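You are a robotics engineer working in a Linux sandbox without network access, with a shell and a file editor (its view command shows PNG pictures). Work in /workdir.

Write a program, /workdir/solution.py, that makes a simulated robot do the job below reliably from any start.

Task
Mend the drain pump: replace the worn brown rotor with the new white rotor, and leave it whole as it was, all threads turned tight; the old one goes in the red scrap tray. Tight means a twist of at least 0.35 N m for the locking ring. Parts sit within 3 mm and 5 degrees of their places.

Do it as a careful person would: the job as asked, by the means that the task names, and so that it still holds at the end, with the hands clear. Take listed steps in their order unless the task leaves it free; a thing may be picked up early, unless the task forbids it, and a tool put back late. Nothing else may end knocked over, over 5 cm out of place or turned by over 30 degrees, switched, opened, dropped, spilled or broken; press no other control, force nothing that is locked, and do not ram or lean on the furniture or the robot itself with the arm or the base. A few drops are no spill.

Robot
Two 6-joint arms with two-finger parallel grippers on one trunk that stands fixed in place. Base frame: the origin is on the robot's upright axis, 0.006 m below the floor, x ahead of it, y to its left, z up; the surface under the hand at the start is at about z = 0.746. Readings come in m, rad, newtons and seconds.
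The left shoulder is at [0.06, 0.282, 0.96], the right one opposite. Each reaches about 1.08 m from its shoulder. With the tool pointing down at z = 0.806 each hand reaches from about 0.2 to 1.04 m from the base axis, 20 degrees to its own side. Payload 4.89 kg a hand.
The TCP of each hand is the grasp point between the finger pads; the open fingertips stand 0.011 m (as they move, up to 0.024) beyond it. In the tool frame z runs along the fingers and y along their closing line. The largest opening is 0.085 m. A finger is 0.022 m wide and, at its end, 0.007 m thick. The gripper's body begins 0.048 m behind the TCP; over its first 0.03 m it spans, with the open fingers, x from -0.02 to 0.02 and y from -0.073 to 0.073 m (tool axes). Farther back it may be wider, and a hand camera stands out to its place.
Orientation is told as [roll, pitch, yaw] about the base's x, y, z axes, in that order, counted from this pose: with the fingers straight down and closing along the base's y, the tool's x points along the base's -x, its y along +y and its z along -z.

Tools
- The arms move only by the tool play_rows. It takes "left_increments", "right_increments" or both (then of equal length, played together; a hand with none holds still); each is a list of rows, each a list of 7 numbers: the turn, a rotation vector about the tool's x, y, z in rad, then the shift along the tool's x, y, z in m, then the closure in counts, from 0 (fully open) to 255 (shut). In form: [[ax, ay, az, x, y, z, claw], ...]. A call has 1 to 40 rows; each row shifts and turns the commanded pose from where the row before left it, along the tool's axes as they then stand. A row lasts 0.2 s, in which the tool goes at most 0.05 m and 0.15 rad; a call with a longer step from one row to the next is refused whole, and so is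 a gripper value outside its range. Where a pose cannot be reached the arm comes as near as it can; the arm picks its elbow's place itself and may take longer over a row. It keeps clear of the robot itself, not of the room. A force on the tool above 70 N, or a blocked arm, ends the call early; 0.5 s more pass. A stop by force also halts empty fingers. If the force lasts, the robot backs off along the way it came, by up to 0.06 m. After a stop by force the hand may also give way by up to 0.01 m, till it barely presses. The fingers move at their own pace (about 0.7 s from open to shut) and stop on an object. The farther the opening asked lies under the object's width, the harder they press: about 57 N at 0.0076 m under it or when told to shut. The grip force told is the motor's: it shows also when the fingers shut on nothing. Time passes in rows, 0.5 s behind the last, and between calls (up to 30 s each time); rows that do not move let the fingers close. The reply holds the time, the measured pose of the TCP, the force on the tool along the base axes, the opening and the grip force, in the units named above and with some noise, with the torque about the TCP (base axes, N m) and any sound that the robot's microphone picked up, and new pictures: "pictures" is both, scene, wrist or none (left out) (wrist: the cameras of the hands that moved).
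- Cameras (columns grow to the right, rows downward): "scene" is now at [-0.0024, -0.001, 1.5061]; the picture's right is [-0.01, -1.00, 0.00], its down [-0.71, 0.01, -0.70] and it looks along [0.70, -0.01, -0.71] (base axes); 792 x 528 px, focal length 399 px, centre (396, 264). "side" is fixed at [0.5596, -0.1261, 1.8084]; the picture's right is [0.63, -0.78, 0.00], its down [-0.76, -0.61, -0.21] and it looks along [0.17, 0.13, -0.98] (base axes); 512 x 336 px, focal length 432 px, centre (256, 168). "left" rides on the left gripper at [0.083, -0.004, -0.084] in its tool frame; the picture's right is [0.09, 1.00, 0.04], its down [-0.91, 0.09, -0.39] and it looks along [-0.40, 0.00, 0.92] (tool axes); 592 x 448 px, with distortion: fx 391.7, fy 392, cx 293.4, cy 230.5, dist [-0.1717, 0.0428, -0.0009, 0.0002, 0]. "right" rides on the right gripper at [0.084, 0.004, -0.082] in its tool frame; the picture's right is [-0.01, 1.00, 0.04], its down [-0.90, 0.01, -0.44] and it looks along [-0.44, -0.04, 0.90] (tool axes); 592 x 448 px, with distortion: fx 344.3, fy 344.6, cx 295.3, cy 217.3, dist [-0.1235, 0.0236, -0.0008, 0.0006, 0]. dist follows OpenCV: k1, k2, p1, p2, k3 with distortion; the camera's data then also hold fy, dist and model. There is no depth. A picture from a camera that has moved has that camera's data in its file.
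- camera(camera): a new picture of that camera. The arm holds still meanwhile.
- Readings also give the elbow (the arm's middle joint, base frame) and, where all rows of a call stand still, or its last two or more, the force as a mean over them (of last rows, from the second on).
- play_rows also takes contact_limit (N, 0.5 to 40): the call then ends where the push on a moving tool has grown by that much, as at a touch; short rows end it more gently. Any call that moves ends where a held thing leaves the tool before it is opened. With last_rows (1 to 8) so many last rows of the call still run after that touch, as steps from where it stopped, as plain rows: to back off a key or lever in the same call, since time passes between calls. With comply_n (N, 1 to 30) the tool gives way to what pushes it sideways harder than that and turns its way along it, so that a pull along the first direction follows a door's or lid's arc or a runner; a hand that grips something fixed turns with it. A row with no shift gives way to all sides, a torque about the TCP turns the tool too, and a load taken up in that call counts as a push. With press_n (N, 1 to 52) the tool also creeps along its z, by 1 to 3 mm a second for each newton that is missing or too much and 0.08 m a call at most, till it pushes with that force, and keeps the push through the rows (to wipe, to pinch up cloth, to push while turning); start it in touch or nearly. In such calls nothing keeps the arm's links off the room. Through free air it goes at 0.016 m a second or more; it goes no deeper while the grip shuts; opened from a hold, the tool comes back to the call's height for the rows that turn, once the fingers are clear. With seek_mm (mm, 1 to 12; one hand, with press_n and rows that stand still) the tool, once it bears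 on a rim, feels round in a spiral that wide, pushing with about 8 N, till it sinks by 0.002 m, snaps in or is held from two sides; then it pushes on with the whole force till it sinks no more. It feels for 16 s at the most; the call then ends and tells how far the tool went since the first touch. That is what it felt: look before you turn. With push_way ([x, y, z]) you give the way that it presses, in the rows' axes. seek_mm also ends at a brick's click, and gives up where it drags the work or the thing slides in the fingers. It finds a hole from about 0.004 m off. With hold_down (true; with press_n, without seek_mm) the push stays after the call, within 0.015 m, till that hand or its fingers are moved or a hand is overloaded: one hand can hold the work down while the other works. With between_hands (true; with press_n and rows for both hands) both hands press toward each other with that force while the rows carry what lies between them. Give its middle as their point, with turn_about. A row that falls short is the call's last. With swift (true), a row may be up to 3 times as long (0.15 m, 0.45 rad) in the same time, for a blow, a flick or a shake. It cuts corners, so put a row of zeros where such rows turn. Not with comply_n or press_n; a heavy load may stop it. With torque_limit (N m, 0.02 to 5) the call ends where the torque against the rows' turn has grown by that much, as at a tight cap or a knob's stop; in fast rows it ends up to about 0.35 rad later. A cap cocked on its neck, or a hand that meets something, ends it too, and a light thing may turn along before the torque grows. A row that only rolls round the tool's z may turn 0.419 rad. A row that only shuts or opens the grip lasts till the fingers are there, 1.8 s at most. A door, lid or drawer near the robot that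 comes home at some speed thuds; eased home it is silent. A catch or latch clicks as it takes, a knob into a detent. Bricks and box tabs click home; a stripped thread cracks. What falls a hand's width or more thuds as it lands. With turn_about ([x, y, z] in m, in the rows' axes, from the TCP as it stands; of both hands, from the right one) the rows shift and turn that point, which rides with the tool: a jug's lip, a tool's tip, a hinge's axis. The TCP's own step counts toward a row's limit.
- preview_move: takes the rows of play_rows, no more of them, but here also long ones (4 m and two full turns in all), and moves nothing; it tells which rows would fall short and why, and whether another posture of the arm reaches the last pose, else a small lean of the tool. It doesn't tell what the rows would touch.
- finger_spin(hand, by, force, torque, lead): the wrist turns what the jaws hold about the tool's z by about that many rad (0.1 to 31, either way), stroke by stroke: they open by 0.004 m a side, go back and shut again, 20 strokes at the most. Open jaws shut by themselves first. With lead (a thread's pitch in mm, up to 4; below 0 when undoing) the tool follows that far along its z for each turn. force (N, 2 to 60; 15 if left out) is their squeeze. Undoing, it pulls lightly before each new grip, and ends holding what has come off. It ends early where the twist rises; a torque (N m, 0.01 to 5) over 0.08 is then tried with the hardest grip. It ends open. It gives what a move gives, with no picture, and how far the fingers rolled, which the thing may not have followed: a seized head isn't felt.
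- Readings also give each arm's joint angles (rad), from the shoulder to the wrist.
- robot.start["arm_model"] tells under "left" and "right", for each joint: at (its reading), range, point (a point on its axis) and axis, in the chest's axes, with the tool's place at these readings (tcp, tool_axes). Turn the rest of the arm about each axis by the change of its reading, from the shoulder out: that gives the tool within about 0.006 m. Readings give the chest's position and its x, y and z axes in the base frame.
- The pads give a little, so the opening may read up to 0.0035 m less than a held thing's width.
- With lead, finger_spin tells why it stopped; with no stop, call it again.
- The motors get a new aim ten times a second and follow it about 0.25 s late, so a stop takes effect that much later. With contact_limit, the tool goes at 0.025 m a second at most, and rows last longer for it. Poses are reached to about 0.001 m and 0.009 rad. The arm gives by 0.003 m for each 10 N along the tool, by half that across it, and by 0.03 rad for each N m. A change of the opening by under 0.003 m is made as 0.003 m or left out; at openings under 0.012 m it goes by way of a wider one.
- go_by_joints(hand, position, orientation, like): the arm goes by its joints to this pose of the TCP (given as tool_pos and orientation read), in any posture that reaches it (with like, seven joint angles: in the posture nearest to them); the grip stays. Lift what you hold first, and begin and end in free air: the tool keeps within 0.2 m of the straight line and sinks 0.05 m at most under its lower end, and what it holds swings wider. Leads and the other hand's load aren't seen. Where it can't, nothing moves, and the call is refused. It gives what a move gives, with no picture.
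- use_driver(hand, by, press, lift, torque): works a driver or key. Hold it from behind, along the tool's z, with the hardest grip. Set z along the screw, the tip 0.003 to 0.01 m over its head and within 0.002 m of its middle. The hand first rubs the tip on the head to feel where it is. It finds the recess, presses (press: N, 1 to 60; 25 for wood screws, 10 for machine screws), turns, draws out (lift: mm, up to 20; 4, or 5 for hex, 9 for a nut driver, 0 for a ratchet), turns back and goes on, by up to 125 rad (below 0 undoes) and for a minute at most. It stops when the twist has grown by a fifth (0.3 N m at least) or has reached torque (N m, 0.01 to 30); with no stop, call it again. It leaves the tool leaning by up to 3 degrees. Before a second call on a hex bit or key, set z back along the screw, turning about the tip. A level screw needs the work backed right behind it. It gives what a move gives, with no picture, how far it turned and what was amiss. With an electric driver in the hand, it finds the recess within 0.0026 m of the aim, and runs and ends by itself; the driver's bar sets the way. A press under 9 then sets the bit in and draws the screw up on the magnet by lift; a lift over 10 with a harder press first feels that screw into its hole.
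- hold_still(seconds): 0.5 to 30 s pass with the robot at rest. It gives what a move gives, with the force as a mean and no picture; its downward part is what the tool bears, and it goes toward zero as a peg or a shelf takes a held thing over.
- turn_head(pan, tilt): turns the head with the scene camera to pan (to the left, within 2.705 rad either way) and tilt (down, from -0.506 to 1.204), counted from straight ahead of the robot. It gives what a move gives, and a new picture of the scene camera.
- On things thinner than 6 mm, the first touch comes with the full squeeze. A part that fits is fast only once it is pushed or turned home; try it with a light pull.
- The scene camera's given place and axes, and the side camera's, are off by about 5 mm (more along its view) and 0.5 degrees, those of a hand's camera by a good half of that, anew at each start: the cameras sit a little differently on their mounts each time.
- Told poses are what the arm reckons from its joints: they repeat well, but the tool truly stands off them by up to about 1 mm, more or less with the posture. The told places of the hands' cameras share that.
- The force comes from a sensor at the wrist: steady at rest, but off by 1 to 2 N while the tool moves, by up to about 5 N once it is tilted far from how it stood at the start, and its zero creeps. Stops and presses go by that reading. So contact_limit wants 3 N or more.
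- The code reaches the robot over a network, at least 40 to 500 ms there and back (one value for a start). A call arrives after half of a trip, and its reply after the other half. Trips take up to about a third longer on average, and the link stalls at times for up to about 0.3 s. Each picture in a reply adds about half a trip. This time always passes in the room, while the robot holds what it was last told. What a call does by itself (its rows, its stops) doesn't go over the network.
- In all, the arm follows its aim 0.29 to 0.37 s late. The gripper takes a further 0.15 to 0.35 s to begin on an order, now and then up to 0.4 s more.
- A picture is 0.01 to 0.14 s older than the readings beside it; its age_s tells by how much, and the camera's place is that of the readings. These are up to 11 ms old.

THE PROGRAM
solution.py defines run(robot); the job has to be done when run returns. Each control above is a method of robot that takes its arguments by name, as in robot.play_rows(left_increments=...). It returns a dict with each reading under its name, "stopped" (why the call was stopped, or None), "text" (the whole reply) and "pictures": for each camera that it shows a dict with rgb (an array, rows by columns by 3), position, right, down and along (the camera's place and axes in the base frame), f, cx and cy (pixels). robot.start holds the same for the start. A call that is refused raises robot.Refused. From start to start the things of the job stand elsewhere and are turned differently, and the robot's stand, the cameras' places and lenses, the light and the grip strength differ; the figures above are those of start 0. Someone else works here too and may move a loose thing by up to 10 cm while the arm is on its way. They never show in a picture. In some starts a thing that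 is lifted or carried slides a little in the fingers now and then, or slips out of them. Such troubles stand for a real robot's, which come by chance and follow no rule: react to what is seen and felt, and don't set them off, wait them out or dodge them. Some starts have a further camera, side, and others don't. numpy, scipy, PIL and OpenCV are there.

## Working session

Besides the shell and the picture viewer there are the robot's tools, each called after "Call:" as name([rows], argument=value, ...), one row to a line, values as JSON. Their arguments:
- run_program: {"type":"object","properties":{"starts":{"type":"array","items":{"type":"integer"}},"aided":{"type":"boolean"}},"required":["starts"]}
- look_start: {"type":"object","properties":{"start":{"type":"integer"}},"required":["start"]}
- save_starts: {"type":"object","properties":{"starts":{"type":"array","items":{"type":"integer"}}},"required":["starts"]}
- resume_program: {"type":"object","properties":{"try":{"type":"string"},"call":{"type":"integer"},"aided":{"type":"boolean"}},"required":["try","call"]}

Start 0 reads:
t: 0.0
left_tool_pos: [0.644, 0.2853, 1.0672]
left_orientation: [0.0, 0.0, 0.0]
left_ft_force: [-0.1, -0.2, -0.1]
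left_ft_torque: [0.03, -0.01, -0.01]
left_width: 0.0851
left_gripper_force: 0.0
left_joint angles: [0.002, 0.232, 0.0, 1.504, 1.735, 1.571, 0.002]
left_elbow: [0.158, 0.4129, 1.3741]
right_tool_pos: [0.6004, -0.3632, 1.1103]
right_orientation: [0.0, 0.0, 0.0]
right_ft_force: [0.0, 0.1, 0.1]
right_ft_torque: [-0.01, 0.0, 0.0]
right_width: 0.0851
right_gripper_force: 0.0
right_joint angles: [-0.145, 0.086, 0.0, 1.566, 1.649, 1.571, -0.145]
right_elbow: [0.0968, -0.418, 1.383]
chest position: [0.0001, 0.0001, 0.96]
chest axes: [[1.0, 0.0, 0.0], [0.0, 1.0, 0.0], [0.0, 0.0, 1.0]]
head pan, tilt: [-0.012, 0.791]
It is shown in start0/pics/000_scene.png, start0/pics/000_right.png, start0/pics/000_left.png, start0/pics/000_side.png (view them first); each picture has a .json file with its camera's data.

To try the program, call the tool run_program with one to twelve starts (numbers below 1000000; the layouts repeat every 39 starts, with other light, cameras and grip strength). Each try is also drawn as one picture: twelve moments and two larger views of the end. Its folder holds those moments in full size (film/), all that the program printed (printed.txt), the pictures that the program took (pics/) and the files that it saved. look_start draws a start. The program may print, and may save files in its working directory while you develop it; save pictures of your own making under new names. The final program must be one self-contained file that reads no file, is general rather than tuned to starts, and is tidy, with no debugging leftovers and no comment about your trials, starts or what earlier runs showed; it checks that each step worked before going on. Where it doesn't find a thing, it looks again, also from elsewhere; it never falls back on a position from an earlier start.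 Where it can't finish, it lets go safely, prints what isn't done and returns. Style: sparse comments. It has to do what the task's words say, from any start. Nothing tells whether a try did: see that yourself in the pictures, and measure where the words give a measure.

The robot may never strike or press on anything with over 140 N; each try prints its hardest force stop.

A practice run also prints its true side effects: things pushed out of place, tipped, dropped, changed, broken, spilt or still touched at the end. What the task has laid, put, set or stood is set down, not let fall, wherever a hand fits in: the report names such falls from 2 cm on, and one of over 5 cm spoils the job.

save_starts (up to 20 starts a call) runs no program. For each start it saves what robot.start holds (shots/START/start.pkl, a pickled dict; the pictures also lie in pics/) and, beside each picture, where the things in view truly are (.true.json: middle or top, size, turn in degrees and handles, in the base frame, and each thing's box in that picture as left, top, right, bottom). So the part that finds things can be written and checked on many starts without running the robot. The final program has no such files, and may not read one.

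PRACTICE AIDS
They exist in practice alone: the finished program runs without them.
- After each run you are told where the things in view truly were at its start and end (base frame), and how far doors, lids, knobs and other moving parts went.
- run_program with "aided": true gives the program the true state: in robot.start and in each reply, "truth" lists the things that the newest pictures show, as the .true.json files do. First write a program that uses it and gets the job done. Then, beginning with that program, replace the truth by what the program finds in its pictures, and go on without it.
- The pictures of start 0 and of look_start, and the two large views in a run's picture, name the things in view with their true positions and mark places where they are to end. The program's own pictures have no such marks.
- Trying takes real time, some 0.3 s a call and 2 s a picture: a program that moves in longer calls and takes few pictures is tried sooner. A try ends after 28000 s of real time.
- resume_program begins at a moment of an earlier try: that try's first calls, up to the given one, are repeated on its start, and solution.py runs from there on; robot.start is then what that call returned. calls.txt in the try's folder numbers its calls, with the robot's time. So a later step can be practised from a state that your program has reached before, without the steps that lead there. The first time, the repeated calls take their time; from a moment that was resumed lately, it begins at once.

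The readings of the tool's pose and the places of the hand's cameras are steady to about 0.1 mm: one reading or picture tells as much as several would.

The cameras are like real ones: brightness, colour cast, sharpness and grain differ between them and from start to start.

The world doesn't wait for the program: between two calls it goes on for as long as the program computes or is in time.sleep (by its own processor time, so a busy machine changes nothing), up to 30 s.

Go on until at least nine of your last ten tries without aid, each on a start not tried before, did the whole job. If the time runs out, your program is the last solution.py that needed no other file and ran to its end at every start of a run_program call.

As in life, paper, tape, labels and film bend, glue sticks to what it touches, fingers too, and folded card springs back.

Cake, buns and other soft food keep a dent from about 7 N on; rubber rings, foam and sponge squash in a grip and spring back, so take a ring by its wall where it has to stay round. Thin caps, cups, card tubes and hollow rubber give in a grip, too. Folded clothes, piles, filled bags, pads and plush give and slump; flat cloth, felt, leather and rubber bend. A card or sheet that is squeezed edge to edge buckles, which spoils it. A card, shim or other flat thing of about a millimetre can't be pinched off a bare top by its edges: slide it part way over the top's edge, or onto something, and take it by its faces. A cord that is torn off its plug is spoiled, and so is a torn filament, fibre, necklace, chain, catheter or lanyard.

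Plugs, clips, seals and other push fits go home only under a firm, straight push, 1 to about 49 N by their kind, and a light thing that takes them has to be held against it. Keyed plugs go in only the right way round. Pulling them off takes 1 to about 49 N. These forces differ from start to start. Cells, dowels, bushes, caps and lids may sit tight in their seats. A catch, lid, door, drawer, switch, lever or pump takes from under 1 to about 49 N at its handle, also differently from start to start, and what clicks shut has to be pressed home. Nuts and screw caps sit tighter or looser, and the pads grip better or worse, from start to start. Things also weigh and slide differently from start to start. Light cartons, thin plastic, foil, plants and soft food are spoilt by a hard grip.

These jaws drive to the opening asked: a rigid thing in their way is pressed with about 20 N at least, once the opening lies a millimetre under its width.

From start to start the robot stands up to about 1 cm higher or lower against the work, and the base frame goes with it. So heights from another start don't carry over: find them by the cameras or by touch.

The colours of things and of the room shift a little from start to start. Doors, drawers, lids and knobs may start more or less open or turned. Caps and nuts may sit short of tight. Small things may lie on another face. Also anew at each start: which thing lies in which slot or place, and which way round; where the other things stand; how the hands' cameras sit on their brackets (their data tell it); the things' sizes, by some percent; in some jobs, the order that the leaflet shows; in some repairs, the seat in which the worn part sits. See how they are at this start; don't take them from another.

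```bash
cd /workdir; ls -laR . | head -60; cat start0/pics/*.json; nproc; free -g; python3 -c "import cv2, scipy, numpy; print(cv2.__version__, scipy.__version__, numpy.__version__)"; pip list 2>/dev/null | head -80
```

```text
.:
total 16
drwxr-xr-x  4 agent agent 4096 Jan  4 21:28 .
drwxr-xr-x 22 root  root  4096 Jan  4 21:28 ..
drwxr-xr-x  2 agent agent 4096 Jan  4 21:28 pics
drwxr-xr-x  3 agent agent 4096 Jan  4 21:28 start0

./pics:
total 8
drwxr-xr-x 2 agent agent 4096 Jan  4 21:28 .
drwxr-xr-x 4 agent agent 4096 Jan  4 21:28 ..

./start0:
total 12
drwxr-xr-x 3 agent agent 4096 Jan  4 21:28 .
drwxr-xr-x 4 agent agent 4096 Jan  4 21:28 ..
drwxr-xr-x 2 agent agent 4096 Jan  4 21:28 pics

./start0/pics:
total 1348
drwxr-xr-x 2 agent agent   4096 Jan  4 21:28 .
drwxr-xr-x 3 agent agent   4096 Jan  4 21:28 ..
-rw-r--r-- 1 agent agent    278 Jan  1  1970 000_left.json
-rw-r--r-- 1 agent agent 295790 Jan  1  1970 000_left.png
-rw-r--r-- 1 agent agent    279 Jan  1  1970 000_right.json
-rw-r--r-- 1 agent agent 366824 Jan  1  1970 000_right.png
-rw-r--r-- 1 agent agent    200 Jan  1  1970 000_scene.json
-rw-r--r-- 1 agent agent 481382 Jan  1  1970 000_scene.png
-rw-r--r-- 1 agent agent    198 Jan  1  1970 000_side.json
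-rw-r--r-- 1 agent agent 202820 Jan  1  1970 000_side.png
{"position": [0.5607, 0.2812, 1.1505], "right": [-0.085, 0.9956, -0.0399], "down": [0.9148, 0.0938, 0.3929], "along": [0.3949, -0.0032, -0.9187], "f": 391.7, "cx": 293.4, "cy": 230.5, "fy": 392.0, "dist": [-0.1717, 0.0428, -0.0009, 0.0002, 0], "model": "radial", "age_s": 0.047}{"position": [0.5176, -0.3596, 1.1927], "right": [0.0083, 0.9992, -0.0402], "down": [0.8997, 0.0101, 0.4365], "along": [0.4365, -0.0397, -0.8988], "f": 344.3, "cx": 295.3, "cy": 217.3, "fy": 344.6, "dist": [-0.1235, 0.0236, -0.0008, 0.0006, 0], "model": "radial", "age_s": 0.039}{"position": [-0.0024, -0.001, 1.5061], "right": [-0.0118, -0.9999, 0.0], "down": [-0.7107, 0.0084, -0.7035], "along": [0.7034, -0.0083, -0.7107], "f": 399.3, "cx": 396.0, "cy": 264.0, "age_s": 0.037}{"position": [0.5596, -0.1261, 1.8084], "right": [0.6252, -0.7805, 0.0], "down": [-0.7623, -0.6106, -0.2144], "along": [0.1673, 0.134, -0.9767], "f": 431.7, "cx": 256.0, "cy": 168.0, "age_s": 0.015}2
               total        used        free      shared  buff/cache   available
Mem:               3           0           3           0           0           3
Swap:              0           0           0
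4.12.0 1.16.1 2.3.5
```

View /workdir/start0/pics/000_scene.png

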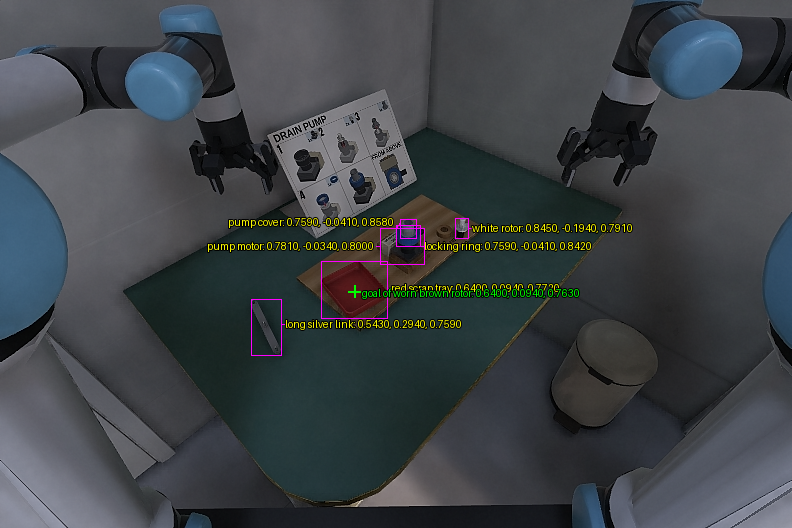

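View /workdir/start0/pics/000_right.png

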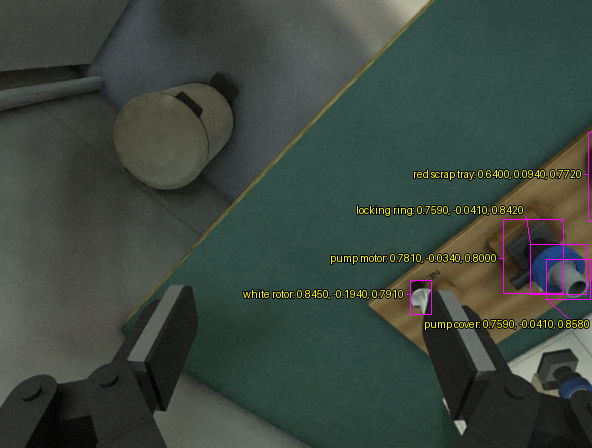

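View /workdir/start0/pics/000_left.png

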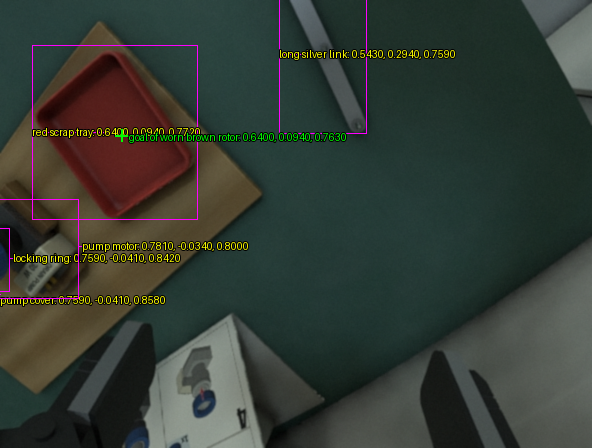

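View /workdir/start0/pics/000_side.png

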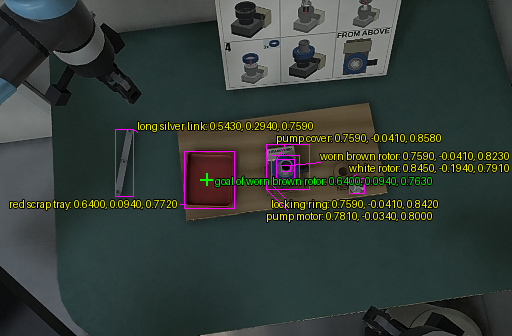

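Call:
save_starts(starts=[0,1,2,3,4,5,6,7,8,9,10,11,12,13,14,15,16,17,18,19])

```text
shots/0: start.pkl, pics/000_scene.true.json, pics/000_right.true.json, pics/000_left.true.json, pics/000_side.true.json
shots/1: start.pkl, pics/000_scene.true.json, pics/000_right.true.json, pics/000_left.true.json, pics/000_side.true.json
shots/2: start.pkl, pics/000_scene.true.json, pics/000_right.true.json, pics/000_left.true.json, pics/000_side.true.json
shots/3: start.pkl, pics/000_scene.true.json, pics/000_right.true.json, pics/000_left.true.json, pics/000_side.true.json
shots/4: start.pkl, pics/000_scene.true.json, pics/000_right.true.json, pics/000_left.true.json, pics/000_side.true.json
shots/5: start.pkl, pics/000_scene.true.json, pics/000_right.true.json, pics/000_left.true.json, pics/000_side.true.json
shots/6: start.pkl, pics/000_scene.true.json, pics/000_right.true.json, pics/000_left.true.json, pics/000_side.true.json
shots/7: start.pkl, pics/000_scene.true.json, pics/000_right.true.json, pics/000_left.true.json, pics/000_side.true.json
shots/8: start.pkl, pics/000_scene.true.json, pics/000_right.true.json, pics/000_left.true.json, pics/000_side.true.json
shots/9: start.pkl, pics/000_scene.true.json, pics/000_right.true.json, pics/000_left.true.json, pics/000_side.true.json
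shots/10: start.pkl, pics/000_scene.true.json, pics/000_right.true.json, pics/000_left.true.json, pics/000_side.true.json
shots/11: start.pkl, pics/000_scene.true.json, pics/000_right.true.json, pics/000_left.true.json, pics/000_side.true.json
shots/12: start.pkl, pics/000_scene.true.json, pics/000_right.true.json, pics/000_left.true.json, pics/000_side.true.json
shots/13: start.pkl, pics/000_scene.true.json, pics/000_right.true.json, pics/000_left.true.json, pics/000_side.true.json
shots/14: start.pkl, pics/000_scene.true.json, pics/000_right.true.json, pics/000_left.true.json, pics/000_side.true.json
shots/15: start.pkl, pics/000_scene.true.json, pics/000_right.true.json, pics/000_left.true.json, pics/000_side.true.json
shots/16: start.pkl, pics/000_scene.true.json, pics/000_right.true.json, pics/000_left.true.json, pics/000_side.true.json
shots/17: start.pkl, pics/000_scene.true.json, pics/000_right.true.json, pics/000_left.true.json, pics/000_side.true.json
shots/18: start.pkl, pics/000_scene.true.json, pics/000_right.true.json, pics/000_left.true.json, pics/000_side.true.json
shots/19: start.pkl, pics/000_scene.true.json, pics/000_right.true.json, pics/000_left.true.json, pics/000_side.true.json
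```

```bash
cd /workdir; ls shots/0 shots/0/pics; cat shots/0/pics/000_scene.true.json; echo; cat shots/0/pics/000_side.true.json; echo; python3 -c "
import pickle
d=pickle.load(open('shots/0/start.pkl','rb'))
for k,v in d.items():
    if k=='pictures':
        for c,p in v.items(): print(c,{a:(b if a!='rgb' else b.shape) for a,b in p.items()})
    else: print(k,repr(v))
"
```

```text
shots/0:
pics
start.pkl

shots/0/pics:
000_left.json
000_left.png
000_left.true.json
000_right.json
000_right.png
000_right.true.json
000_scene.json
000_scene.png
000_scene.true.json
000_side.json
000_side.png
000_side.true.json
{"time_s": 0.0, "things": [{"name": "white rotor", "centre": [0.845, -0.194, 0.791], "size": [0.036, 0.036, 0.062], "yaw": 3.0, "tilt": 0, "foot_top_z": [0.759, 0.822], "box": [455, 218, 468, 238]}, {"name": "pump cover", "centre": [0.759, -0.041, 0.858], "size": [0.053, 0.053, 0.047], "yaw": -44.0, "tilt": 0, "foot_top_z": [0.835, 0.882], "box": [400, 219, 416, 238]}, {"name": "locking ring", "centre": [0.759, -0.041, 0.842], "size": [0.062, 0.062, 0.018], "yaw": -44.0, "tilt": 0, "foot_top_z": [0.833, 0.851], "box": [396, 225, 420, 246]}, {"name": "worn brown rotor", "centre": [0.759, -0.041, 0.823], "size": [0.036, 0.036, 0.062], "yaw": -44.0, "tilt": 0, "foot_top_z": [0.792, 0.854]}, {"name": "red scrap tray", "top": [0.64, 0.094, 0.763], "size": [0.105, 0.125], "yaw": 127.0}, {"name": "long silver link", "centre": [0.543, 0.294, 0.759], "size": [0.173, 0.016, 0.025], "yaw": -148.0, "tilt": 0, "foot_top_z": [0.746, 0.771], "box": [251, 299, 281, 355]}, {"name": "red scrap tray", "centre": [0.64, 0.094, 0.772], "size": [0.116, 0.135, 0.025], "yaw": 127.0, "tilt": 0, "foot_top_z": [0.759, 0.784], "box": [321, 261, 387, 318]}, {"name": "pump motor", "centre": [0.781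, -0.034, 0.8], "size": [0.091, 0.101, 0.082], "yaw": -44.0, "tilt": 0, "foot_top_z": [0.759, 0.841], "box": [380, 228, 424, 264]}]}
{"time_s": 0.0, "things": [{"name": "white rotor", "centre": [0.845, -0.194, 0.791], "size": [0.036, 0.036, 0.062], "yaw": 3.0, "tilt": 0, "foot_top_z": [0.759, 0.822], "box": [349, 178, 364, 193]}, {"name": "pump cover", "centre": [0.759, -0.041, 0.858], "size": [0.053, 0.053, 0.047], "yaw": -44.0, "tilt": 0, "foot_top_z": [0.835, 0.882], "box": [276, 159, 294, 178]}, {"name": "locking ring", "centre": [0.759, -0.041, 0.842], "size": [0.062, 0.062, 0.018], "yaw": -44.0, "tilt": 0, "foot_top_z": [0.833, 0.851], "box": [271, 155, 299, 184]}, {"name": "worn brown rotor", "centre": [0.759, -0.041, 0.823], "size": [0.036, 0.036, 0.062], "yaw": -44.0, "tilt": 0, "foot_top_z": [0.792, 0.854], "box": [281, 165, 290, 171]}, {"name": "red scrap tray", "top": [0.64, 0.094, 0.763], "size": [0.105, 0.125], "yaw": 127.0}, {"name": "long silver link", "centre": [0.543, 0.294, 0.759], "size": [0.173, 0.016, 0.025], "yaw": -148.0, "tilt": 0, "foot_top_z": [0.746, 0.771], "box": [115, 129, 133, 196]}, {"name": "red scrap tray", "centre": [0.64, 0.094, 0.772], "size": [0.116, 0.135, 0.025], "yaw": 127.0, "tilt": 0, "foot_top_z": [0.759, 0.784], "box": [184, 151, 234, 208]}, {"name": "pump motor", "centre": [0.781, -0.034, 0.8], "size": [0.091, 0.101, 0.082], "yaw": -44.0, "tilt": 0, "foot_top_z": [0.759, 0.841], "box": [266, 144, 309, 189]}]}
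stopped None
text 't: 0.0\nleft_tool_pos: [0.644, 0.2853, 1.0672]\nleft_orientation: [0.0, 0.0, 0.0]\nleft_ft_force: [-0.1, -0.2, -0.1]\nleft_ft_torque: [0.03, -0.01, -0.01]\nleft_width: 0.0851\nleft_gripper_force: 0.0\nleft_joint angles: [0.002, 0.232, 0.0, 1.504, 1.735, 1.571, 0.002]\nleft_elbow: [0.158, 0.4129, 1.3741]\nright_tool_pos: [0.6004, -0.3632, 1.1103]\nright_orientation: [0.0, 0.0, 0.0]\nright_ft_force: [0.0, 0.1, 0.1]\nright_ft_torque: [-0.01, 0.0, 0.0]\nright_width: 0.0851\nright_gripper_force: 0.0\nright_joint angles: [-0.145, 0.086, 0.0, 1.566, 1.649, 1.571, -0.145]\nright_elbow: [0.0968, -0.418, 1.383]\nchest position: [0.0001, 0.0001, 0.96]\nchest axes: [[1.0, 0.0, 0.0], [0.0, 1.0, 0.0], [0.0, 0.0, 1.0]]\nhead pan, tilt: [-0.012, 0.791]'
t 0.0
left_tool_pos [0.644, 0.2853, 1.0672]
left_orientation [0.0, 0.0, 0.0]
left_ft_force [-0.1, -0.2, -0.1]
left_ft_torque [0.03, -0.01, -0.01]
left_width 0.0851
left_gripper_force 0.0
left_joint angles [0.002, 0.232, 0.0, 1.504, 1.735, 1.571, 0.002]
left_elbow [0.158, 0.4129, 1.3741]
right_tool_pos [0.6004, -0.3632, 1.1103]
right_orientation [0.0, 0.0, 0.0]
right_ft_force [0.0, 0.1, 0.1]
right_ft_torque [-0.01, 0.0, 0.0]
right_width 0.0851
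right_gripper_force 0.0
right_joint angles [-0.145, 0.086, 0.0, 1.566, 1.649, 1.571, -0.145]
right_elbow [0.0968, -0.418, 1.383]
chest position [0.0001, 0.0001, 0.96]
chest axes [[1.0, 0.0, 0.0], [0.0, 1.0, 0.0], [0.0, 0.0, 1.0]]
head pan, tilt [-0.012, 0.791]
scene {'position': array([-2.4000e-03, -1.0000e-03,  1.5061e+00]), 'right': array([-0.0118, -0.9999,  0.    ]), 'down': array([-0.7107,  0.0084, -0.7035]), 'along': array([ 0.7034, -0.0083, -0.7107]), 'f': 399.3, 'cx': 396.0, 'cy': 264.0, 'age_s': 0.037, 'rgb': (528, 792, 3)}
right {'position': array([ 0.5176, -0.3596,  1.1927]), 'right': array([ 0.0083,  0.9992, -0.0402]), 'down': array([0.8997, 0.0101, 0.4365]), 'along': array([ 0.4365, -0.0397, -0.8988]), 'f': 344.3, 'cx': 295.3, 'cy': 217.3, 'fy': 344.6, 'dist': array([-0.1235,  0.0236, -0.0008,  0.0006,  0.    ]), 'model': 'radial', 'age_s': 0.039, 'rgb': (448, 592, 3)}
left {'position': array([0.5607, 0.2812, 1.1505]), 'right': array([-0.085 ,  0.9956, -0.0399]), 'down': array([0.9148, 0.0938, 0.3929]), 'along': array([ 0.3949, -0.0032, -0.9187]), 'f': 391.7, 'cx': 293.4, 'cy': 230.5, 'fy': 392.0, 'dist': array([-0.1717,  0.0428, -0.0009,  0.0002,  0.    ]), 'model': 'radial', 'age_s': 0.047, 'rgb': (448, 592, 3)}
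side {'position': array([ 0.5596, -0.1261,  1.8084]), 'right': array([ 0.6252, -0.7805,  0.    ]), 'down': array([-0.7623, -0.6106, -0.2144]), 'along': array([ 0.1673,  0.134 , -0.9767]), 'f': 431.7, 'cx': 256.0, 'cy': 168.0, 'age_s': 0.015, 'rgb': (336, 512, 3)}
arm_model {'left': {'at': [0.0014, 0.23178, 0.00017, 1.50395, 1.73503, 1.57062, 0.00122], 'range': [[-2.96706, 2.96706], [-1.65806, 1.95477], [0.0, 0.0], [0.03491, 2.86234], [-1.15192, 4.76475], [-2.96706, 2.96706], [-3.05433, 3.05433]], 'point': [[0.06, 0.42, 0.0], [0.0598, 0.282, 0.0], [0.0598, 0.282, 0.0], [0.1576, 0.4129, 0.4136], [0.5443, 0.4123, 0.3492], [0.5441, 0.2853, 0.3492], [0.644, 0.2852, 0.2491]], 'axis': [[0.0, 0.0, -1.0], [0.0013, 1.0, 0.0], [0.0, 0.0, 0.0], [0.0013, 1.0, 0.0], [-0.0013, -1.0, 0.0], [1.0, -0.0013, -0.0009], [0.0009, 0.0002, 1.0]], 'slides': [False, False, False, False, False, False, False], 'tcp': [0.6439, 0.2852, 0.1071], 'tool_axes': [[-1.0, 0.0001, 0.0009], [0.0001, 1.0, -0.0002], [-0.0009, -0.0002, -1.0]]}, 'right': {'at': [-0.14416, 0.08482, 0.0, 1.56521, 1.64916, 1.57115, -0.14469], 'range': [[-2.96706, 2.96706], [-1.65806, 1.95477], [0.0, 0.0], [0.03491, 2.86234], [-1.15192, 4.76475], [-2.96706, 2.96706], [-3.05433, 3.05433]], 'point': [[0.06, -0.42, 0.0], [0.0798, -0.2834, 0.0], [0.0798, -0.2834, 0.0], [0.0966, -0.4182, 0.4235], [0.4834, -0.4744, 0.3925], [0.5016, -0.3487, 0.3925], [0.6005, -0.3631, 0.2924]], 'axis': [[0.0, 0.0, 1.0], [0.1436, 0.9896, 0.0], [0.0, 0.0, 0.0], [0.1436, 0.9896, 0.0], [-0.1436, -0.9896, 0.0], [-0.9896, 0.1436, 0.0008], [-0.0008, -0.0002, -1.0]], 'slides': [False, False, False, False, False, False, False], 'tcp': [0.6004, -0.3631, 0.1503], 'tool_axes': [[-1.0, -0.0007, 0.0008], [-0.0007, 1.0, -0.0002], [-0.0008, -0.0002, -1.0]]}}
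```

View /workdir/shots/0/pics/000_scene.png

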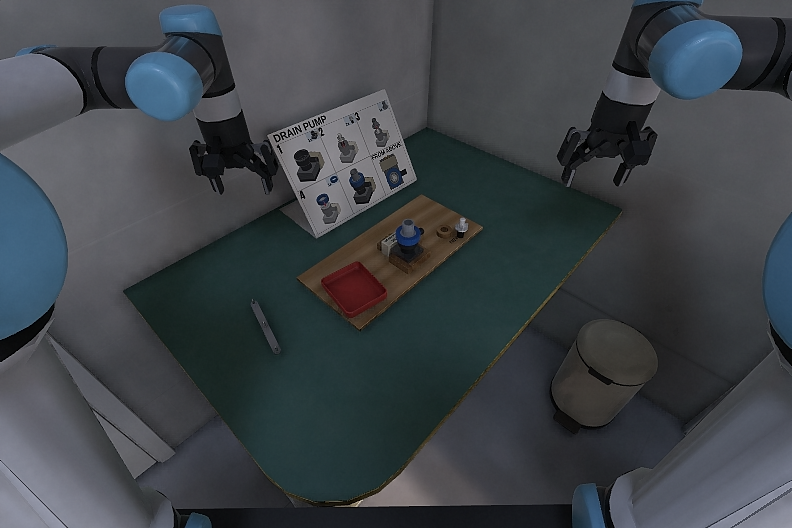

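```bash
cd /workdir; mkdir -p tmp; cat > tmp/ov.py <<'E'
import pickle, json, glob, numpy as np, cv2,sys
from PIL import Image
ims=[]
for s in range(int(sys.argv[1]),int(sys.argv[2])):
    d=pickle.load(open(f'shots/{s}/start.pkl','rb'))
    th={}
    for f in glob.glob(f'shots/{s}/pics/*.true.json'):
        for t in json.load(open(f))['things']:
            if 'centre' in t: th[t['name']]=t
    print('==',s,list(d['pictures']), d['head pan, tilt'], d['left_tool_pos'], d['right_tool_pos'], d['left_orientation'],[ (c,p['rgb'].shape[:2],p['f']) for c,p in d['pictures'].items()])
    for n,t in th.items(): print('   ',n,t['centre'],t['size'],t['yaw'],t['tilt'],t['foot_top_z'])
    im=d['pictures']['scene']['rgb'].copy()
    cv2.putText(im,str(s),(20,60),0,2,(255,255,0),3)
    ims.append(cv2.resize(im,(594,396),interpolation=cv2.INTER_AREA))
while len(ims)%9: ims.append(np.zeros_like(ims[0]))
for k in range(len(ims)//9):
    Image.fromarray(np.vstack([np.hstack(ims[k*9+r*3:k*9+r*3+3]) for r in range(3)])).save(f'tmp/ov{k}.png')
E
python3 tmp/ov.py 0 20
```

```text
== 0 ['scene', 'right', 'left', 'side'] [-0.012, 0.791] [0.644, 0.2853, 1.0672] [0.6004, -0.3632, 1.1103] [0.0, 0.0, 0.0] [('scene', (528, 792), 399.3), ('right', (448, 592), 344.3), ('left', (448, 592), 391.7), ('side', (336, 512), 431.7)]
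    white rotor [0.845, -0.194, 0.791] [0.036, 0.036, 0.062] 3.0 0 [0.759, 0.822]
    pump cover [0.759, -0.041, 0.858] [0.053, 0.053, 0.047] -44.0 0 [0.835, 0.882]
    locking ring [0.759, -0.041, 0.842] [0.062, 0.062, 0.018] -44.0 0 [0.833, 0.851]
    worn brown rotor [0.759, -0.041, 0.823] [0.036, 0.036, 0.062] -44.0 0 [0.792, 0.854]
    long silver link [0.543, 0.294, 0.759] [0.173, 0.016, 0.025] -148.0 0 [0.746, 0.771]
    red scrap tray [0.64, 0.094, 0.772] [0.116, 0.135, 0.025] 127.0 0 [0.759, 0.784]
    pump motor [0.781, -0.034, 0.8] [0.091, 0.101, 0.082] -44.0 0 [0.759, 0.841]
== 1 ['scene', 'right', 'left', 'side'] [0.012, 0.651] [0.5584, 0.2779, 1.0464] [0.6385, -0.3505, 1.0117] [0.0, 0.0, 0.0] [('scene', (528, 792), 378.7), ('right', (448, 592), 380.6), ('left', (448, 592), 365.8), ('side', (336, 512), 368.0)]
    white rotor [0.908, -0.215, 0.771] [0.033, 0.033, 0.058] 59.0 0 [0.742, 0.8]
    pump cover [0.849, -0.019, 0.846] [0.049, 0.049, 0.044] -49.0 0 [0.824, 0.868]
    locking ring [0.849, -0.019, 0.83] [0.058, 0.058, 0.017] -49.0 0 [0.822, 0.839]
    long silver link [0.69, 0.329, 0.755] [0.18, 0.017, 0.026] -127.0 0 [0.742, 0.768]
    red scrap tray [0.762, 0.123, 0.766] [0.105, 0.138, 0.024] 130.0 0 [0.754, 0.778]
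== 2 ['scene', 'right', 'left', 'side'] [-0.024, 0.745] [0.5642, 0.2045, 1.1127] [0.6618, -0.2651, 1.0773] [0.0, 0.0, 0.0] [('scene', (528, 792), 402.4), ('right', (448, 592), 395.4), ('left', (448, 592), 362.9), ('side', (336, 512), 399.7)]
    white rotor [0.909, -0.195, 0.783] [0.031, 0.031, 0.055] 157.0 0 [0.756, 0.811]
    pump cover [0.81, -0.025, 0.843] [0.047, 0.047, 0.042] -52.0 0 [0.822, 0.864]
    locking ring [0.81, -0.025, 0.828] [0.054, 0.054, 0.016] -52.0 0 [0.82, 0.836]
    red scrap tray [0.746, 0.112, 0.77] [0.108, 0.136, 0.028] -71.0 0 [0.756, 0.784]
    pump motor [0.83, -0.021, 0.792] [0.08, 0.089, 0.072] -52.0 0 [0.756, 0.828]
    long silver link [0.614, 0.452, 0.756] [0.165, 0.016, 0.024] -121.0 0 [0.745, 0.768]
== 3 ['scene', 'right', 'left', 'side'] [-0.201, 0.576] [0.5983, 0.2714, 1.0421] [0.6983, -0.2674, 1.003] [0.0, 0.0, 0.0] [('scene', (528, 792), 320.3), ('right', (448, 592), 341.1), ('left', (448, 592), 395.5), ('side', (336, 512), 432.6)]
    white rotor [0.905, -0.15, 0.775] [0.034, 0.034, 0.06] -173.0 0 [0.745, 0.805]
    pump cover [0.796, -0.021, 0.84] [0.051, 0.051, 0.045] -41.0 0 [0.817, 0.862]
    locking ring [0.796, -0.021, 0.825] [0.059, 0.059, 0.017] -173.0 0 [0.816, 0.834]
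    worn brown rotor [0.796, -0.021, 0.806] [0.034, 0.034, 0.06] -41.0 0 [0.776, 0.835]
    long silver link [0.571, 0.31, 0.745] [0.172, 0.016, 0.025] -88.0 0 [0.733, 0.757]
    red scrap tray [0.678, 0.081, 0.758] [0.107, 0.133, 0.026] -40.0 0 [0.745, 0.771]
    pump motor [0.817, -0.014, 0.784] [0.087, 0.097, 0.078] -41.0 0 [0.745, 0.823]
    pump work board [0.823, 0.01, 0.749] [0.473, 0.226, 0.033] -41.0 0 [0.733, 0.766]
    drain pump leaflet [0.948, 0.254, 0.865] [0.42, 0.193, 0.265] -42.0 0 [0.733, 0.998]
== 4 ['scene', 'right', 'left', 'side'] [-0.34, 0.712] [0.5883, 0.2225, 1.0873] [0.614, -0.354, 1.0418] [0.0, 0.0, 0.0] [('scene', (528, 792), 334.4), ('right', (448, 592), 346.8), ('left', (448, 592), 387.8), ('side', (336, 512), 461.6)]
    white rotor [0.907, -0.257, 0.789] [0.035, 0.035, 0.061] 156.0 0 [0.759, 0.82]
    pump cover [0.824, -0.107, 0.855] [0.052, 0.052, 0.046] -47.0 0 [0.832, 0.878]
    locking ring [0.824, -0.107, 0.841] [0.06, 0.06, 0.018] -139.0 0 [0.832, 0.849]
    long silver link [0.587, 0.228, 0.758] [0.161, 0.015, 0.023] -173.0 0 [0.746, 0.769]
    red scrap tray [0.732, 0.05, 0.773] [0.118, 0.122, 0.027] -39.0 0 [0.759, 0.786]
    pump motor [0.846, -0.102, 0.799] [0.089, 0.099, 0.08] -47.0 0 [0.759, 0.839]
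== 5 ['scene', 'right', 'left', 'side'] [-0.138, 0.649] [0.6488, 0.2252, 1.0719] [0.5482, -0.3612, 1.0048] [0.0, 0.0, 0.002] [('scene', (528, 792), 396.6), ('right', (448, 592), 354.5), ('left', (448, 592), 362.9), ('side', (336, 512), 361.5)]
    white rotor [0.818, -0.277, 0.776] [0.035, 0.035, 0.062] 17.0 0 [0.745, 0.807]
    pump cover [0.771, -0.126, 0.844] [0.053, 0.053, 0.047] -50.0 0 [0.82, 0.867]
    locking ring [0.771, -0.126, 0.827] [0.062, 0.062, 0.018] -50.0 0 [0.818, 0.836]
    long silver link [0.567, 0.322, 0.745] [0.173, 0.016, 0.025] -150.0 0 [0.732, 0.757]
    red scrap tray [0.676, 0.028, 0.759] [0.104, 0.136, 0.028] 123.0 0 [0.745, 0.773]
    pump motor [0.793, -0.121, 0.786] [0.091, 0.101, 0.081] -50.0 0 [0.745, 0.827]
    drain pump leaflet [0.961, 0.106, 0.865] [0.42, 0.193, 0.265] -46.0 0 [0.732, 0.998]
    pump work board [0.803, -0.098, 0.749] [0.493, 0.236, 0.034] -50.0 0 [0.732, 0.767]
== 6 ['scene', 'right', 'left', 'side'] [0.119, 0.759] [0.5193, 0.2104, 1.0688] [0.5947, -0.1701, 1.0303] [0.0, 0.0, 0.0] [('scene', (528, 792), 300.7), ('right', (448, 592), 371.0), ('left', (448, 592), 321.1), ('side', (336, 512), 350.3)]
    white rotor [0.857, -0.11, 0.777] [0.035, 0.035, 0.062] 92.0 0 [0.746, 0.808]
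    pump cover [0.814, 0.043, 0.845] [0.053, 0.053, 0.047] -47.0 0 [0.821, 0.868]
    locking ring [0.814, 0.043, 0.829] [0.062, 0.062, 0.018] 80.0 0 [0.82, 0.838]
    red scrap tray [0.697, 0.17, 0.759] [0.118, 0.134, 0.027] 132.0 0 [0.746, 0.773]
    pump motor [0.836, 0.049, 0.786] [0.091, 0.101, 0.082] -47.0 0 [0.746, 0.827]
    long silver link [0.59, 0.476, 0.745] [0.178, 0.017, 0.025] -124.0 0 [0.733, 0.758]
== 7 ['scene', 'right', 'left', 'side'] [0.188, 0.799] [0.5403, 0.2838, 1.0714] [0.5399, -0.1516, 1.0382] [0.0, 0.0, 0.0] [('scene', (528, 792), 373.6), ('right', (448, 592), 339.0), ('left', (448, 592), 401.5), ('side', (336, 512), 379.7)]
    white rotor [0.906, -0.059, 0.786] [0.032, 0.032, 0.057] -166.0 0 [0.758, 0.814]
    pump cover [0.779, 0.031, 0.848] [0.048, 0.048, 0.043] -39.0 0 [0.826, 0.869]
    locking ring [0.779, 0.031, 0.833] [0.056, 0.056, 0.017] 7.0 0 [0.824, 0.841]
    long silver link [0.564, 0.419, 0.757] [0.161, 0.015, 0.023] -105.0 0 [0.746, 0.769]
    red scrap tray [0.667, 0.158, 0.771] [0.106, 0.128, 0.027] 149.0 0 [0.758, 0.785]
    pump motor [0.798, 0.039, 0.795] [0.083, 0.092, 0.074] -39.0 0 [0.758, 0.832]
    pump work board [0.803, 0.061, 0.762] [0.45, 0.215, 0.031] -39.0 0 [0.746, 0.777]
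== 8 ['scene', 'right', 'left', 'side'] [-0.136, 0.768] [0.572, 0.1928, 1.1028] [0.6539, -0.4475, 1.0938] [0.0, 0.0, 0.0] [('scene', (528, 792), 364.9), ('right', (448, 592), 314.3), ('left', (448, 592), 329.3), ('side', (336, 512), 407.6)]
    white rotor [0.887, -0.251, 0.783] [0.034, 0.034, 0.06] 134.0 0 [0.753, 0.813]
    pump cover [0.802, -0.14, 0.848] [0.051, 0.051, 0.045] -48.0 0 [0.825, 0.871]
    locking ring [0.802, -0.14, 0.832] [0.059, 0.059, 0.018] 23.0 0 [0.824, 0.841]
    long silver link [0.653, 0.254, 0.753] [0.17, 0.016, 0.024] 162.0 0 [0.741, 0.765]
    red scrap tray [0.713, 0.005, 0.767] [0.11, 0.123, 0.027] -56.0 0 [0.753, 0.78]
== 9 ['scene', 'right', 'left', 'side'] [0.003, 0.778] [0.6472, 0.3328, 1.0502] [0.5674, -0.2239, 1.0612] [0.0, 0.001, 0.0] [('scene', (528, 792), 307.7), ('right', (448, 592), 377.4), ('left', (448, 592), 390.4), ('side', (336, 512), 360.2)]
    white rotor [0.789, -0.172, 0.762] [0.034, 0.034, 0.059] 5.0 0 [0.733, 0.792]
    pump cover [0.775, -0.012, 0.839] [0.05, 0.05, 0.045] -44.0 0 [0.816, 0.861]
    locking ring [0.775, -0.012, 0.823] [0.059, 0.059, 0.017] -44.0 0 [0.814, 0.832]
    long silver link [0.521, 0.399, 0.746] [0.176, 0.017, 0.025] 179.0 0 [0.733, 0.758]
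    red scrap tray [0.688, 0.127, 0.759] [0.113, 0.13, 0.028] 131.0 0 [0.745, 0.773]
    drain pump leaflet [0.968, 0.23, 0.866] [0.42, 0.193, 0.265] -35.0 0 [0.733, 0.998]
    pump motor [0.796, -0.006, 0.784] [0.086, 0.096, 0.077] -44.0 0 [0.745, 0.822]
== 10 ['scene', 'right', 'left', 'side'] [-0.091, 0.792] [0.5552, 0.0762, 1.0185] [0.6449, -0.4598, 1.0122] [0.0, 0.0, 0.0] [('scene', (528, 792), 354.6), ('right', (448, 592), 360.7), ('left', (448, 592), 347.8), ('side', (336, 512), 333.4)]
    white rotor [0.738, -0.285, 0.776] [0.031, 0.031, 0.055] -155.0 0 [0.748, 0.803]
    pump cover [0.729, -0.12, 0.835] [0.047, 0.047, 0.042] -67.0 0 [0.815, 0.856]
    locking ring [0.729, -0.12, 0.821] [0.055, 0.055, 0.016] 43.0 0 [0.813, 0.829]
    red scrap tray [0.682, 0.011, 0.761] [0.116, 0.121, 0.025] -64.0 0 [0.748, 0.774]
    long silver link [0.55, 0.249, 0.749] [0.173, 0.016, 0.025] -97.0 0 [0.737, 0.762]
    pump motor [0.75, -0.122, 0.784] [0.08, 0.089, 0.072] -67.0 0 [0.748, 0.82]
    pump work board [0.764, -0.105, 0.752] [0.435, 0.208, 0.03] -67.0 0 [0.737, 0.767]
    drain pump leaflet [0.959, 0.111, 0.87] [0.42, 0.193, 0.265] -59.0 0 [0.737, 1.002]
== 11 ['scene', 'right', 'left', 'side'] [-0.003, 0.754] [0.6422, 0.2585, 1.0811] [0.5583, -0.2367, 1.0801] [-0.002, 0.0, 0.0] [('scene', (528, 792), 396.2), ('right', (448, 592), 337.7), ('left', (448, 592), 340.4), ('side', (336, 512), 404.2)]
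    white rotor [0.958, -0.16, 0.775] [0.034, 0.034, 0.06] -58.0 0 [0.745, 0.805]
    pump cover [0.833, -0.088, 0.84] [0.051, 0.051, 0.046] -46.0 0 [0.817, 0.863]
    locking ring [0.833, -0.088, 0.824] [0.06, 0.06, 0.018] -46.0 0 [0.815, 0.833]
    worn brown rotor [0.833, -0.088, 0.806] [0.034, 0.034, 0.06] -46.0 0 [0.776, 0.836]
    long silver link [0.59, 0.319, 0.745] [0.179, 0.017, 0.026] -155.0 0 [0.732, 0.758]
    red scrap tray [0.735, 0.052, 0.758] [0.11, 0.138, 0.026] 148.0 0 [0.745, 0.771]
== 12 ['scene', 'right', 'left', 'side'] [0.033, 0.749] [0.5613, 0.2808, 1.0509] [0.5268, -0.1904, 1.0874] [0.0, 0.0, 0.0] [('scene', (528, 792), 331.5), ('right', (448, 592), 331.3), ('left', (448, 592), 361.6), ('side', (336, 512), 352.5)]
    white rotor [0.928, -0.143, 0.779] [0.034, 0.034, 0.061] -170.0 0 [0.749, 0.81]
    pump cover [0.836, -0.005, 0.845] [0.052, 0.052, 0.046] -45.0 0 [0.822, 0.868]
    locking ring [0.836, -0.005, 0.83] [0.06, 0.06, 0.018] -170.0 0 [0.821, 0.839]
    long silver link [0.633, 0.395, 0.748] [0.162, 0.015, 0.023] -156.0 0 [0.737, 0.76]
    red scrap tray [0.724, 0.132, 0.762] [0.112, 0.134, 0.026] 139.0 0 [0.749, 0.776]
== 13 ['scene', 'right', 'left', 'side'] [-0.059, 0.752] [0.5531, 0.2452, 1.0832] [0.6072, -0.2887, 1.0581] [-0.002, 0.0, -0.002] [('scene', (528, 792), 325.4), ('right', (448, 592), 378.3), ('left', (448, 592), 317.8), ('side', (336, 512), 461.6)]
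    white rotor [0.986, -0.158, 0.775] [0.034, 0.034, 0.06] -96.0 0 [0.745, 0.804]
    pump cover [0.843, -0.046, 0.839] [0.051, 0.051, 0.045] -41.0 0 [0.817, 0.862]
    locking ring [0.843, -0.046, 0.823] [0.059, 0.059, 0.017] -41.0 0 [0.815, 0.832]
    worn brown rotor [0.843, -0.046, 0.805] [0.034, 0.034, 0.06] -41.0 0 [0.776, 0.835]
    long silver link [0.559, 0.272, 0.744] [0.168, 0.016, 0.024] -113.0 0 [0.732, 0.756]
    red scrap tray [0.731, 0.067, 0.758] [0.117, 0.136, 0.025] 134.0 0 [0.745, 0.77]
== 14 ['scene', 'right', 'left', 'side'] [-0.171, 0.768] [0.5547, 0.0808, 1.1112] [0.5623, -0.3949, 1.0647] [0.0, 0.0, 0.0] [('scene', (528, 792), 370.7), ('right', (448, 592), 397.9), ('left', (448, 592), 395.8), ('side', (336, 512), 433.6)]
    white rotor [0.88, -0.315, 0.78] [0.033, 0.033, 0.058] -98.0 0 [0.751, 0.809]
    pump cover [0.776, -0.177, 0.843] [0.05, 0.05, 0.044] -50.0 0 [0.821, 0.865]
    locking ring [0.776, -0.177, 0.828] [0.058, 0.058, 0.017] 80.0 0 [0.819, 0.836]
    worn brown rotor [0.776, -0.177, 0.81] [0.033, 0.033, 0.058] -50.0 0 [0.781, 0.839]
    long silver link [0.555, 0.169, 0.751] [0.175, 0.017, 0.025] -117.0 0 [0.739, 0.764]
    red scrap tray [0.686, -0.039, 0.763] [0.117, 0.122, 0.025] 118.0 0 [0.751, 0.775]
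    pump motor [0.797, -0.173, 0.789] [0.085, 0.094, 0.076] -50.0 0 [0.751, 0.827]
== 15 ['scene', 'right', 'left', 'side'] [0.106, 0.766] [0.5989, 0.2671, 1.0319] [0.5338, -0.1734, 1.0291] [0.0, 0.0, 0.0] [('scene', (528, 792), 396.4), ('right', (448, 592), 342.3), ('left', (448, 592), 342.7), ('side', (336, 512), 461.6)]
    white rotor [0.956, -0.094, 0.778] [0.033, 0.033, 0.058] 155.0 0 [0.75, 0.807]
    pump cover [0.812, -0.002, 0.841] [0.049, 0.049, 0.044] -49.0 0 [0.819, 0.863]
    locking ring [0.812, -0.002, 0.826] [0.057, 0.057, 0.017] 41.0 0 [0.817, 0.834]
    red scrap tray [0.726, 0.153, 0.762] [0.113, 0.141, 0.025] 134.0 0 [0.75, 0.774]
    long silver link [0.635, 0.429, 0.75] [0.173, 0.016, 0.025] -166.0 0 [0.738, 0.762]
    drain pump leaflet [0.969, 0.299, 0.87] [0.42, 0.193, 0.265] -43.0 0 [0.738, 1.003]
    pump motor [0.833, 0.003, 0.787] [0.084, 0.094, 0.076] -49.0 0 [0.75, 0.825]
    pump work board [0.841, 0.024, 0.754] [0.458, 0.219, 0.032] -49.0 0 [0.738, 0.769]
== 16 ['scene', 'right', 'left', 'side'] [0.113, 0.806] [0.5628, 0.2112, 1.0855] [0.5616, -0.2378, 1.0671] [0.0, 0.0, 0.0] [('scene', (528, 792), 382.8), ('right', (448, 592), 311.9), ('left', (448, 592), 329.0), ('side', (336, 512), 385.3)]
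    white rotor [0.866, -0.116, 0.779] [0.032, 0.032, 0.056] -124.0 0 [0.751, 0.807]
    pump cover [0.751, 0.047, 0.84] [0.048, 0.048, 0.043] -44.0 0 [0.819, 0.861]
    locking ring [0.751, 0.047, 0.826] [0.056, 0.056, 0.017] 155.0 0 [0.818, 0.834]
    worn brown rotor [0.751, 0.047, 0.808] [0.032, 0.032, 0.056] -44.0 0 [0.78, 0.836]
    red scrap tray [0.644, 0.17, 0.764] [0.112, 0.14, 0.027] 134.0 0 [0.751, 0.778]
    pump motor [0.771, 0.053, 0.788] [0.082, 0.091, 0.074] -44.0 0 [0.751, 0.825]
    pump work board [0.778, 0.075, 0.755] [0.447, 0.214, 0.031] -44.0 0 [0.739, 0.77]
    long silver link [0.537, 0.469, 0.75] [0.157, 0.015, 0.022] -94.0 0 [0.739, 0.762]
== 17 ['scene', 'right', 'left', 'side'] [-0.04, 0.801] [0.5882, 0.2396, 1.0512] [0.557, -0.2697, 1.063] [0.0, 0.0, 0.0] [('scene', (528, 792), 330.9), ('right', (448, 592), 339.1), ('left', (448, 592), 399.2), ('side', (336, 512), 408.4)]
    white rotor [0.921, -0.117, 0.778] [0.031, 0.031, 0.054] 155.0 0 [0.751, 0.805]
    pump cover [0.78, 0.006, 0.837] [0.046, 0.046, 0.041] -38.0 0 [0.817, 0.858]
    locking ring [0.78, 0.006, 0.823] [0.054, 0.054, 0.016] -38.0 0 [0.815, 0.831]
    red scrap tray [0.666, 0.121, 0.765] [0.106, 0.127, 0.028] -37.0 0 [0.751, 0.779]
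    long silver link [0.52, 0.401, 0.751] [0.158, 0.015, 0.023] -141.0 0 [0.74, 0.763]
    pump motor [0.799, 0.014, 0.787] [0.079, 0.088, 0.071] -38.0 0 [0.751, 0.822]
    pump work board [0.804, 0.036, 0.755] [0.429, 0.205, 0.03] -38.0 0 [0.74, 0.77]
== 18 ['scene', 'right', 'left', 'side'] [-0.103, 0.784] [0.5722, 0.1582, 1.1134] [0.5431, -0.2866, 1.0489] [0.0, 0.0, 0.0] [('scene', (528, 792), 323.5), ('right', (448, 592), 376.7), ('left', (448, 592), 400.8), ('side', (336, 512), 347.2)]
    white rotor [0.786, -0.283, 0.762] [0.033, 0.033, 0.058] 132.0 76 [0.736, 0.787]
    pump cover [0.753, -0.082, 0.85] [0.049, 0.049, 0.044] -50.0 0 [0.828, 0.871]
    locking ring [0.753, -0.082, 0.834] [0.057, 0.057, 0.017] -50.0 0 [0.826, 0.843]
    red scrap tray [0.669, 0.05, 0.771] [0.118, 0.139, 0.026] 130.0 0 [0.758, 0.784]
    long silver link [0.564, 0.325, 0.759] [0.177, 0.017, 0.025] -147.0 0 [0.746, 0.771]
    pump motor [0.774, -0.077, 0.796] [0.084, 0.094, 0.076] -50.0 0 [0.758, 0.834]
    pump work board [0.783, -0.056, 0.762] [0.458, 0.219, 0.032] -50.0 0 [0.746, 0.778]
== 19 ['scene', 'right', 'left', 'side'] [0.164, 0.766] [0.5534, 0.3359, 1.0552] [0.5509, -0.1047, 1.1153] [0.0, 0.002, 0.0] [('scene', (528, 792), 367.0), ('right', (448, 592), 306.9), ('left', (448, 592), 374.7), ('side', (336, 512), 347.6)]
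    white rotor [0.827, -0.018, 0.768] [0.032, 0.032, 0.056] 40.0 0 [0.74, 0.796]
    pump cover [0.8, 0.113, 0.84] [0.047, 0.047, 0.042] -30.0 0 [0.819, 0.861]
    locking ring [0.8, 0.113, 0.825] [0.055, 0.055, 0.016] -30.0 0 [0.817, 0.833]
    worn brown rotor [0.8, 0.113, 0.808] [0.032, 0.032, 0.056] -30.0 0 [0.781, 0.836]
    long silver link [0.496, 0.493, 0.752] [0.157, 0.015, 0.022] -95.0 0 [0.74, 0.763]
    red scrap tray [0.688, 0.192, 0.764] [0.119, 0.14, 0.024] 146.0 0 [0.752, 0.776]
    pump motor [0.818, 0.124, 0.788] [0.081, 0.09, 0.073] -30.0 0 [0.752, 0.825]
```

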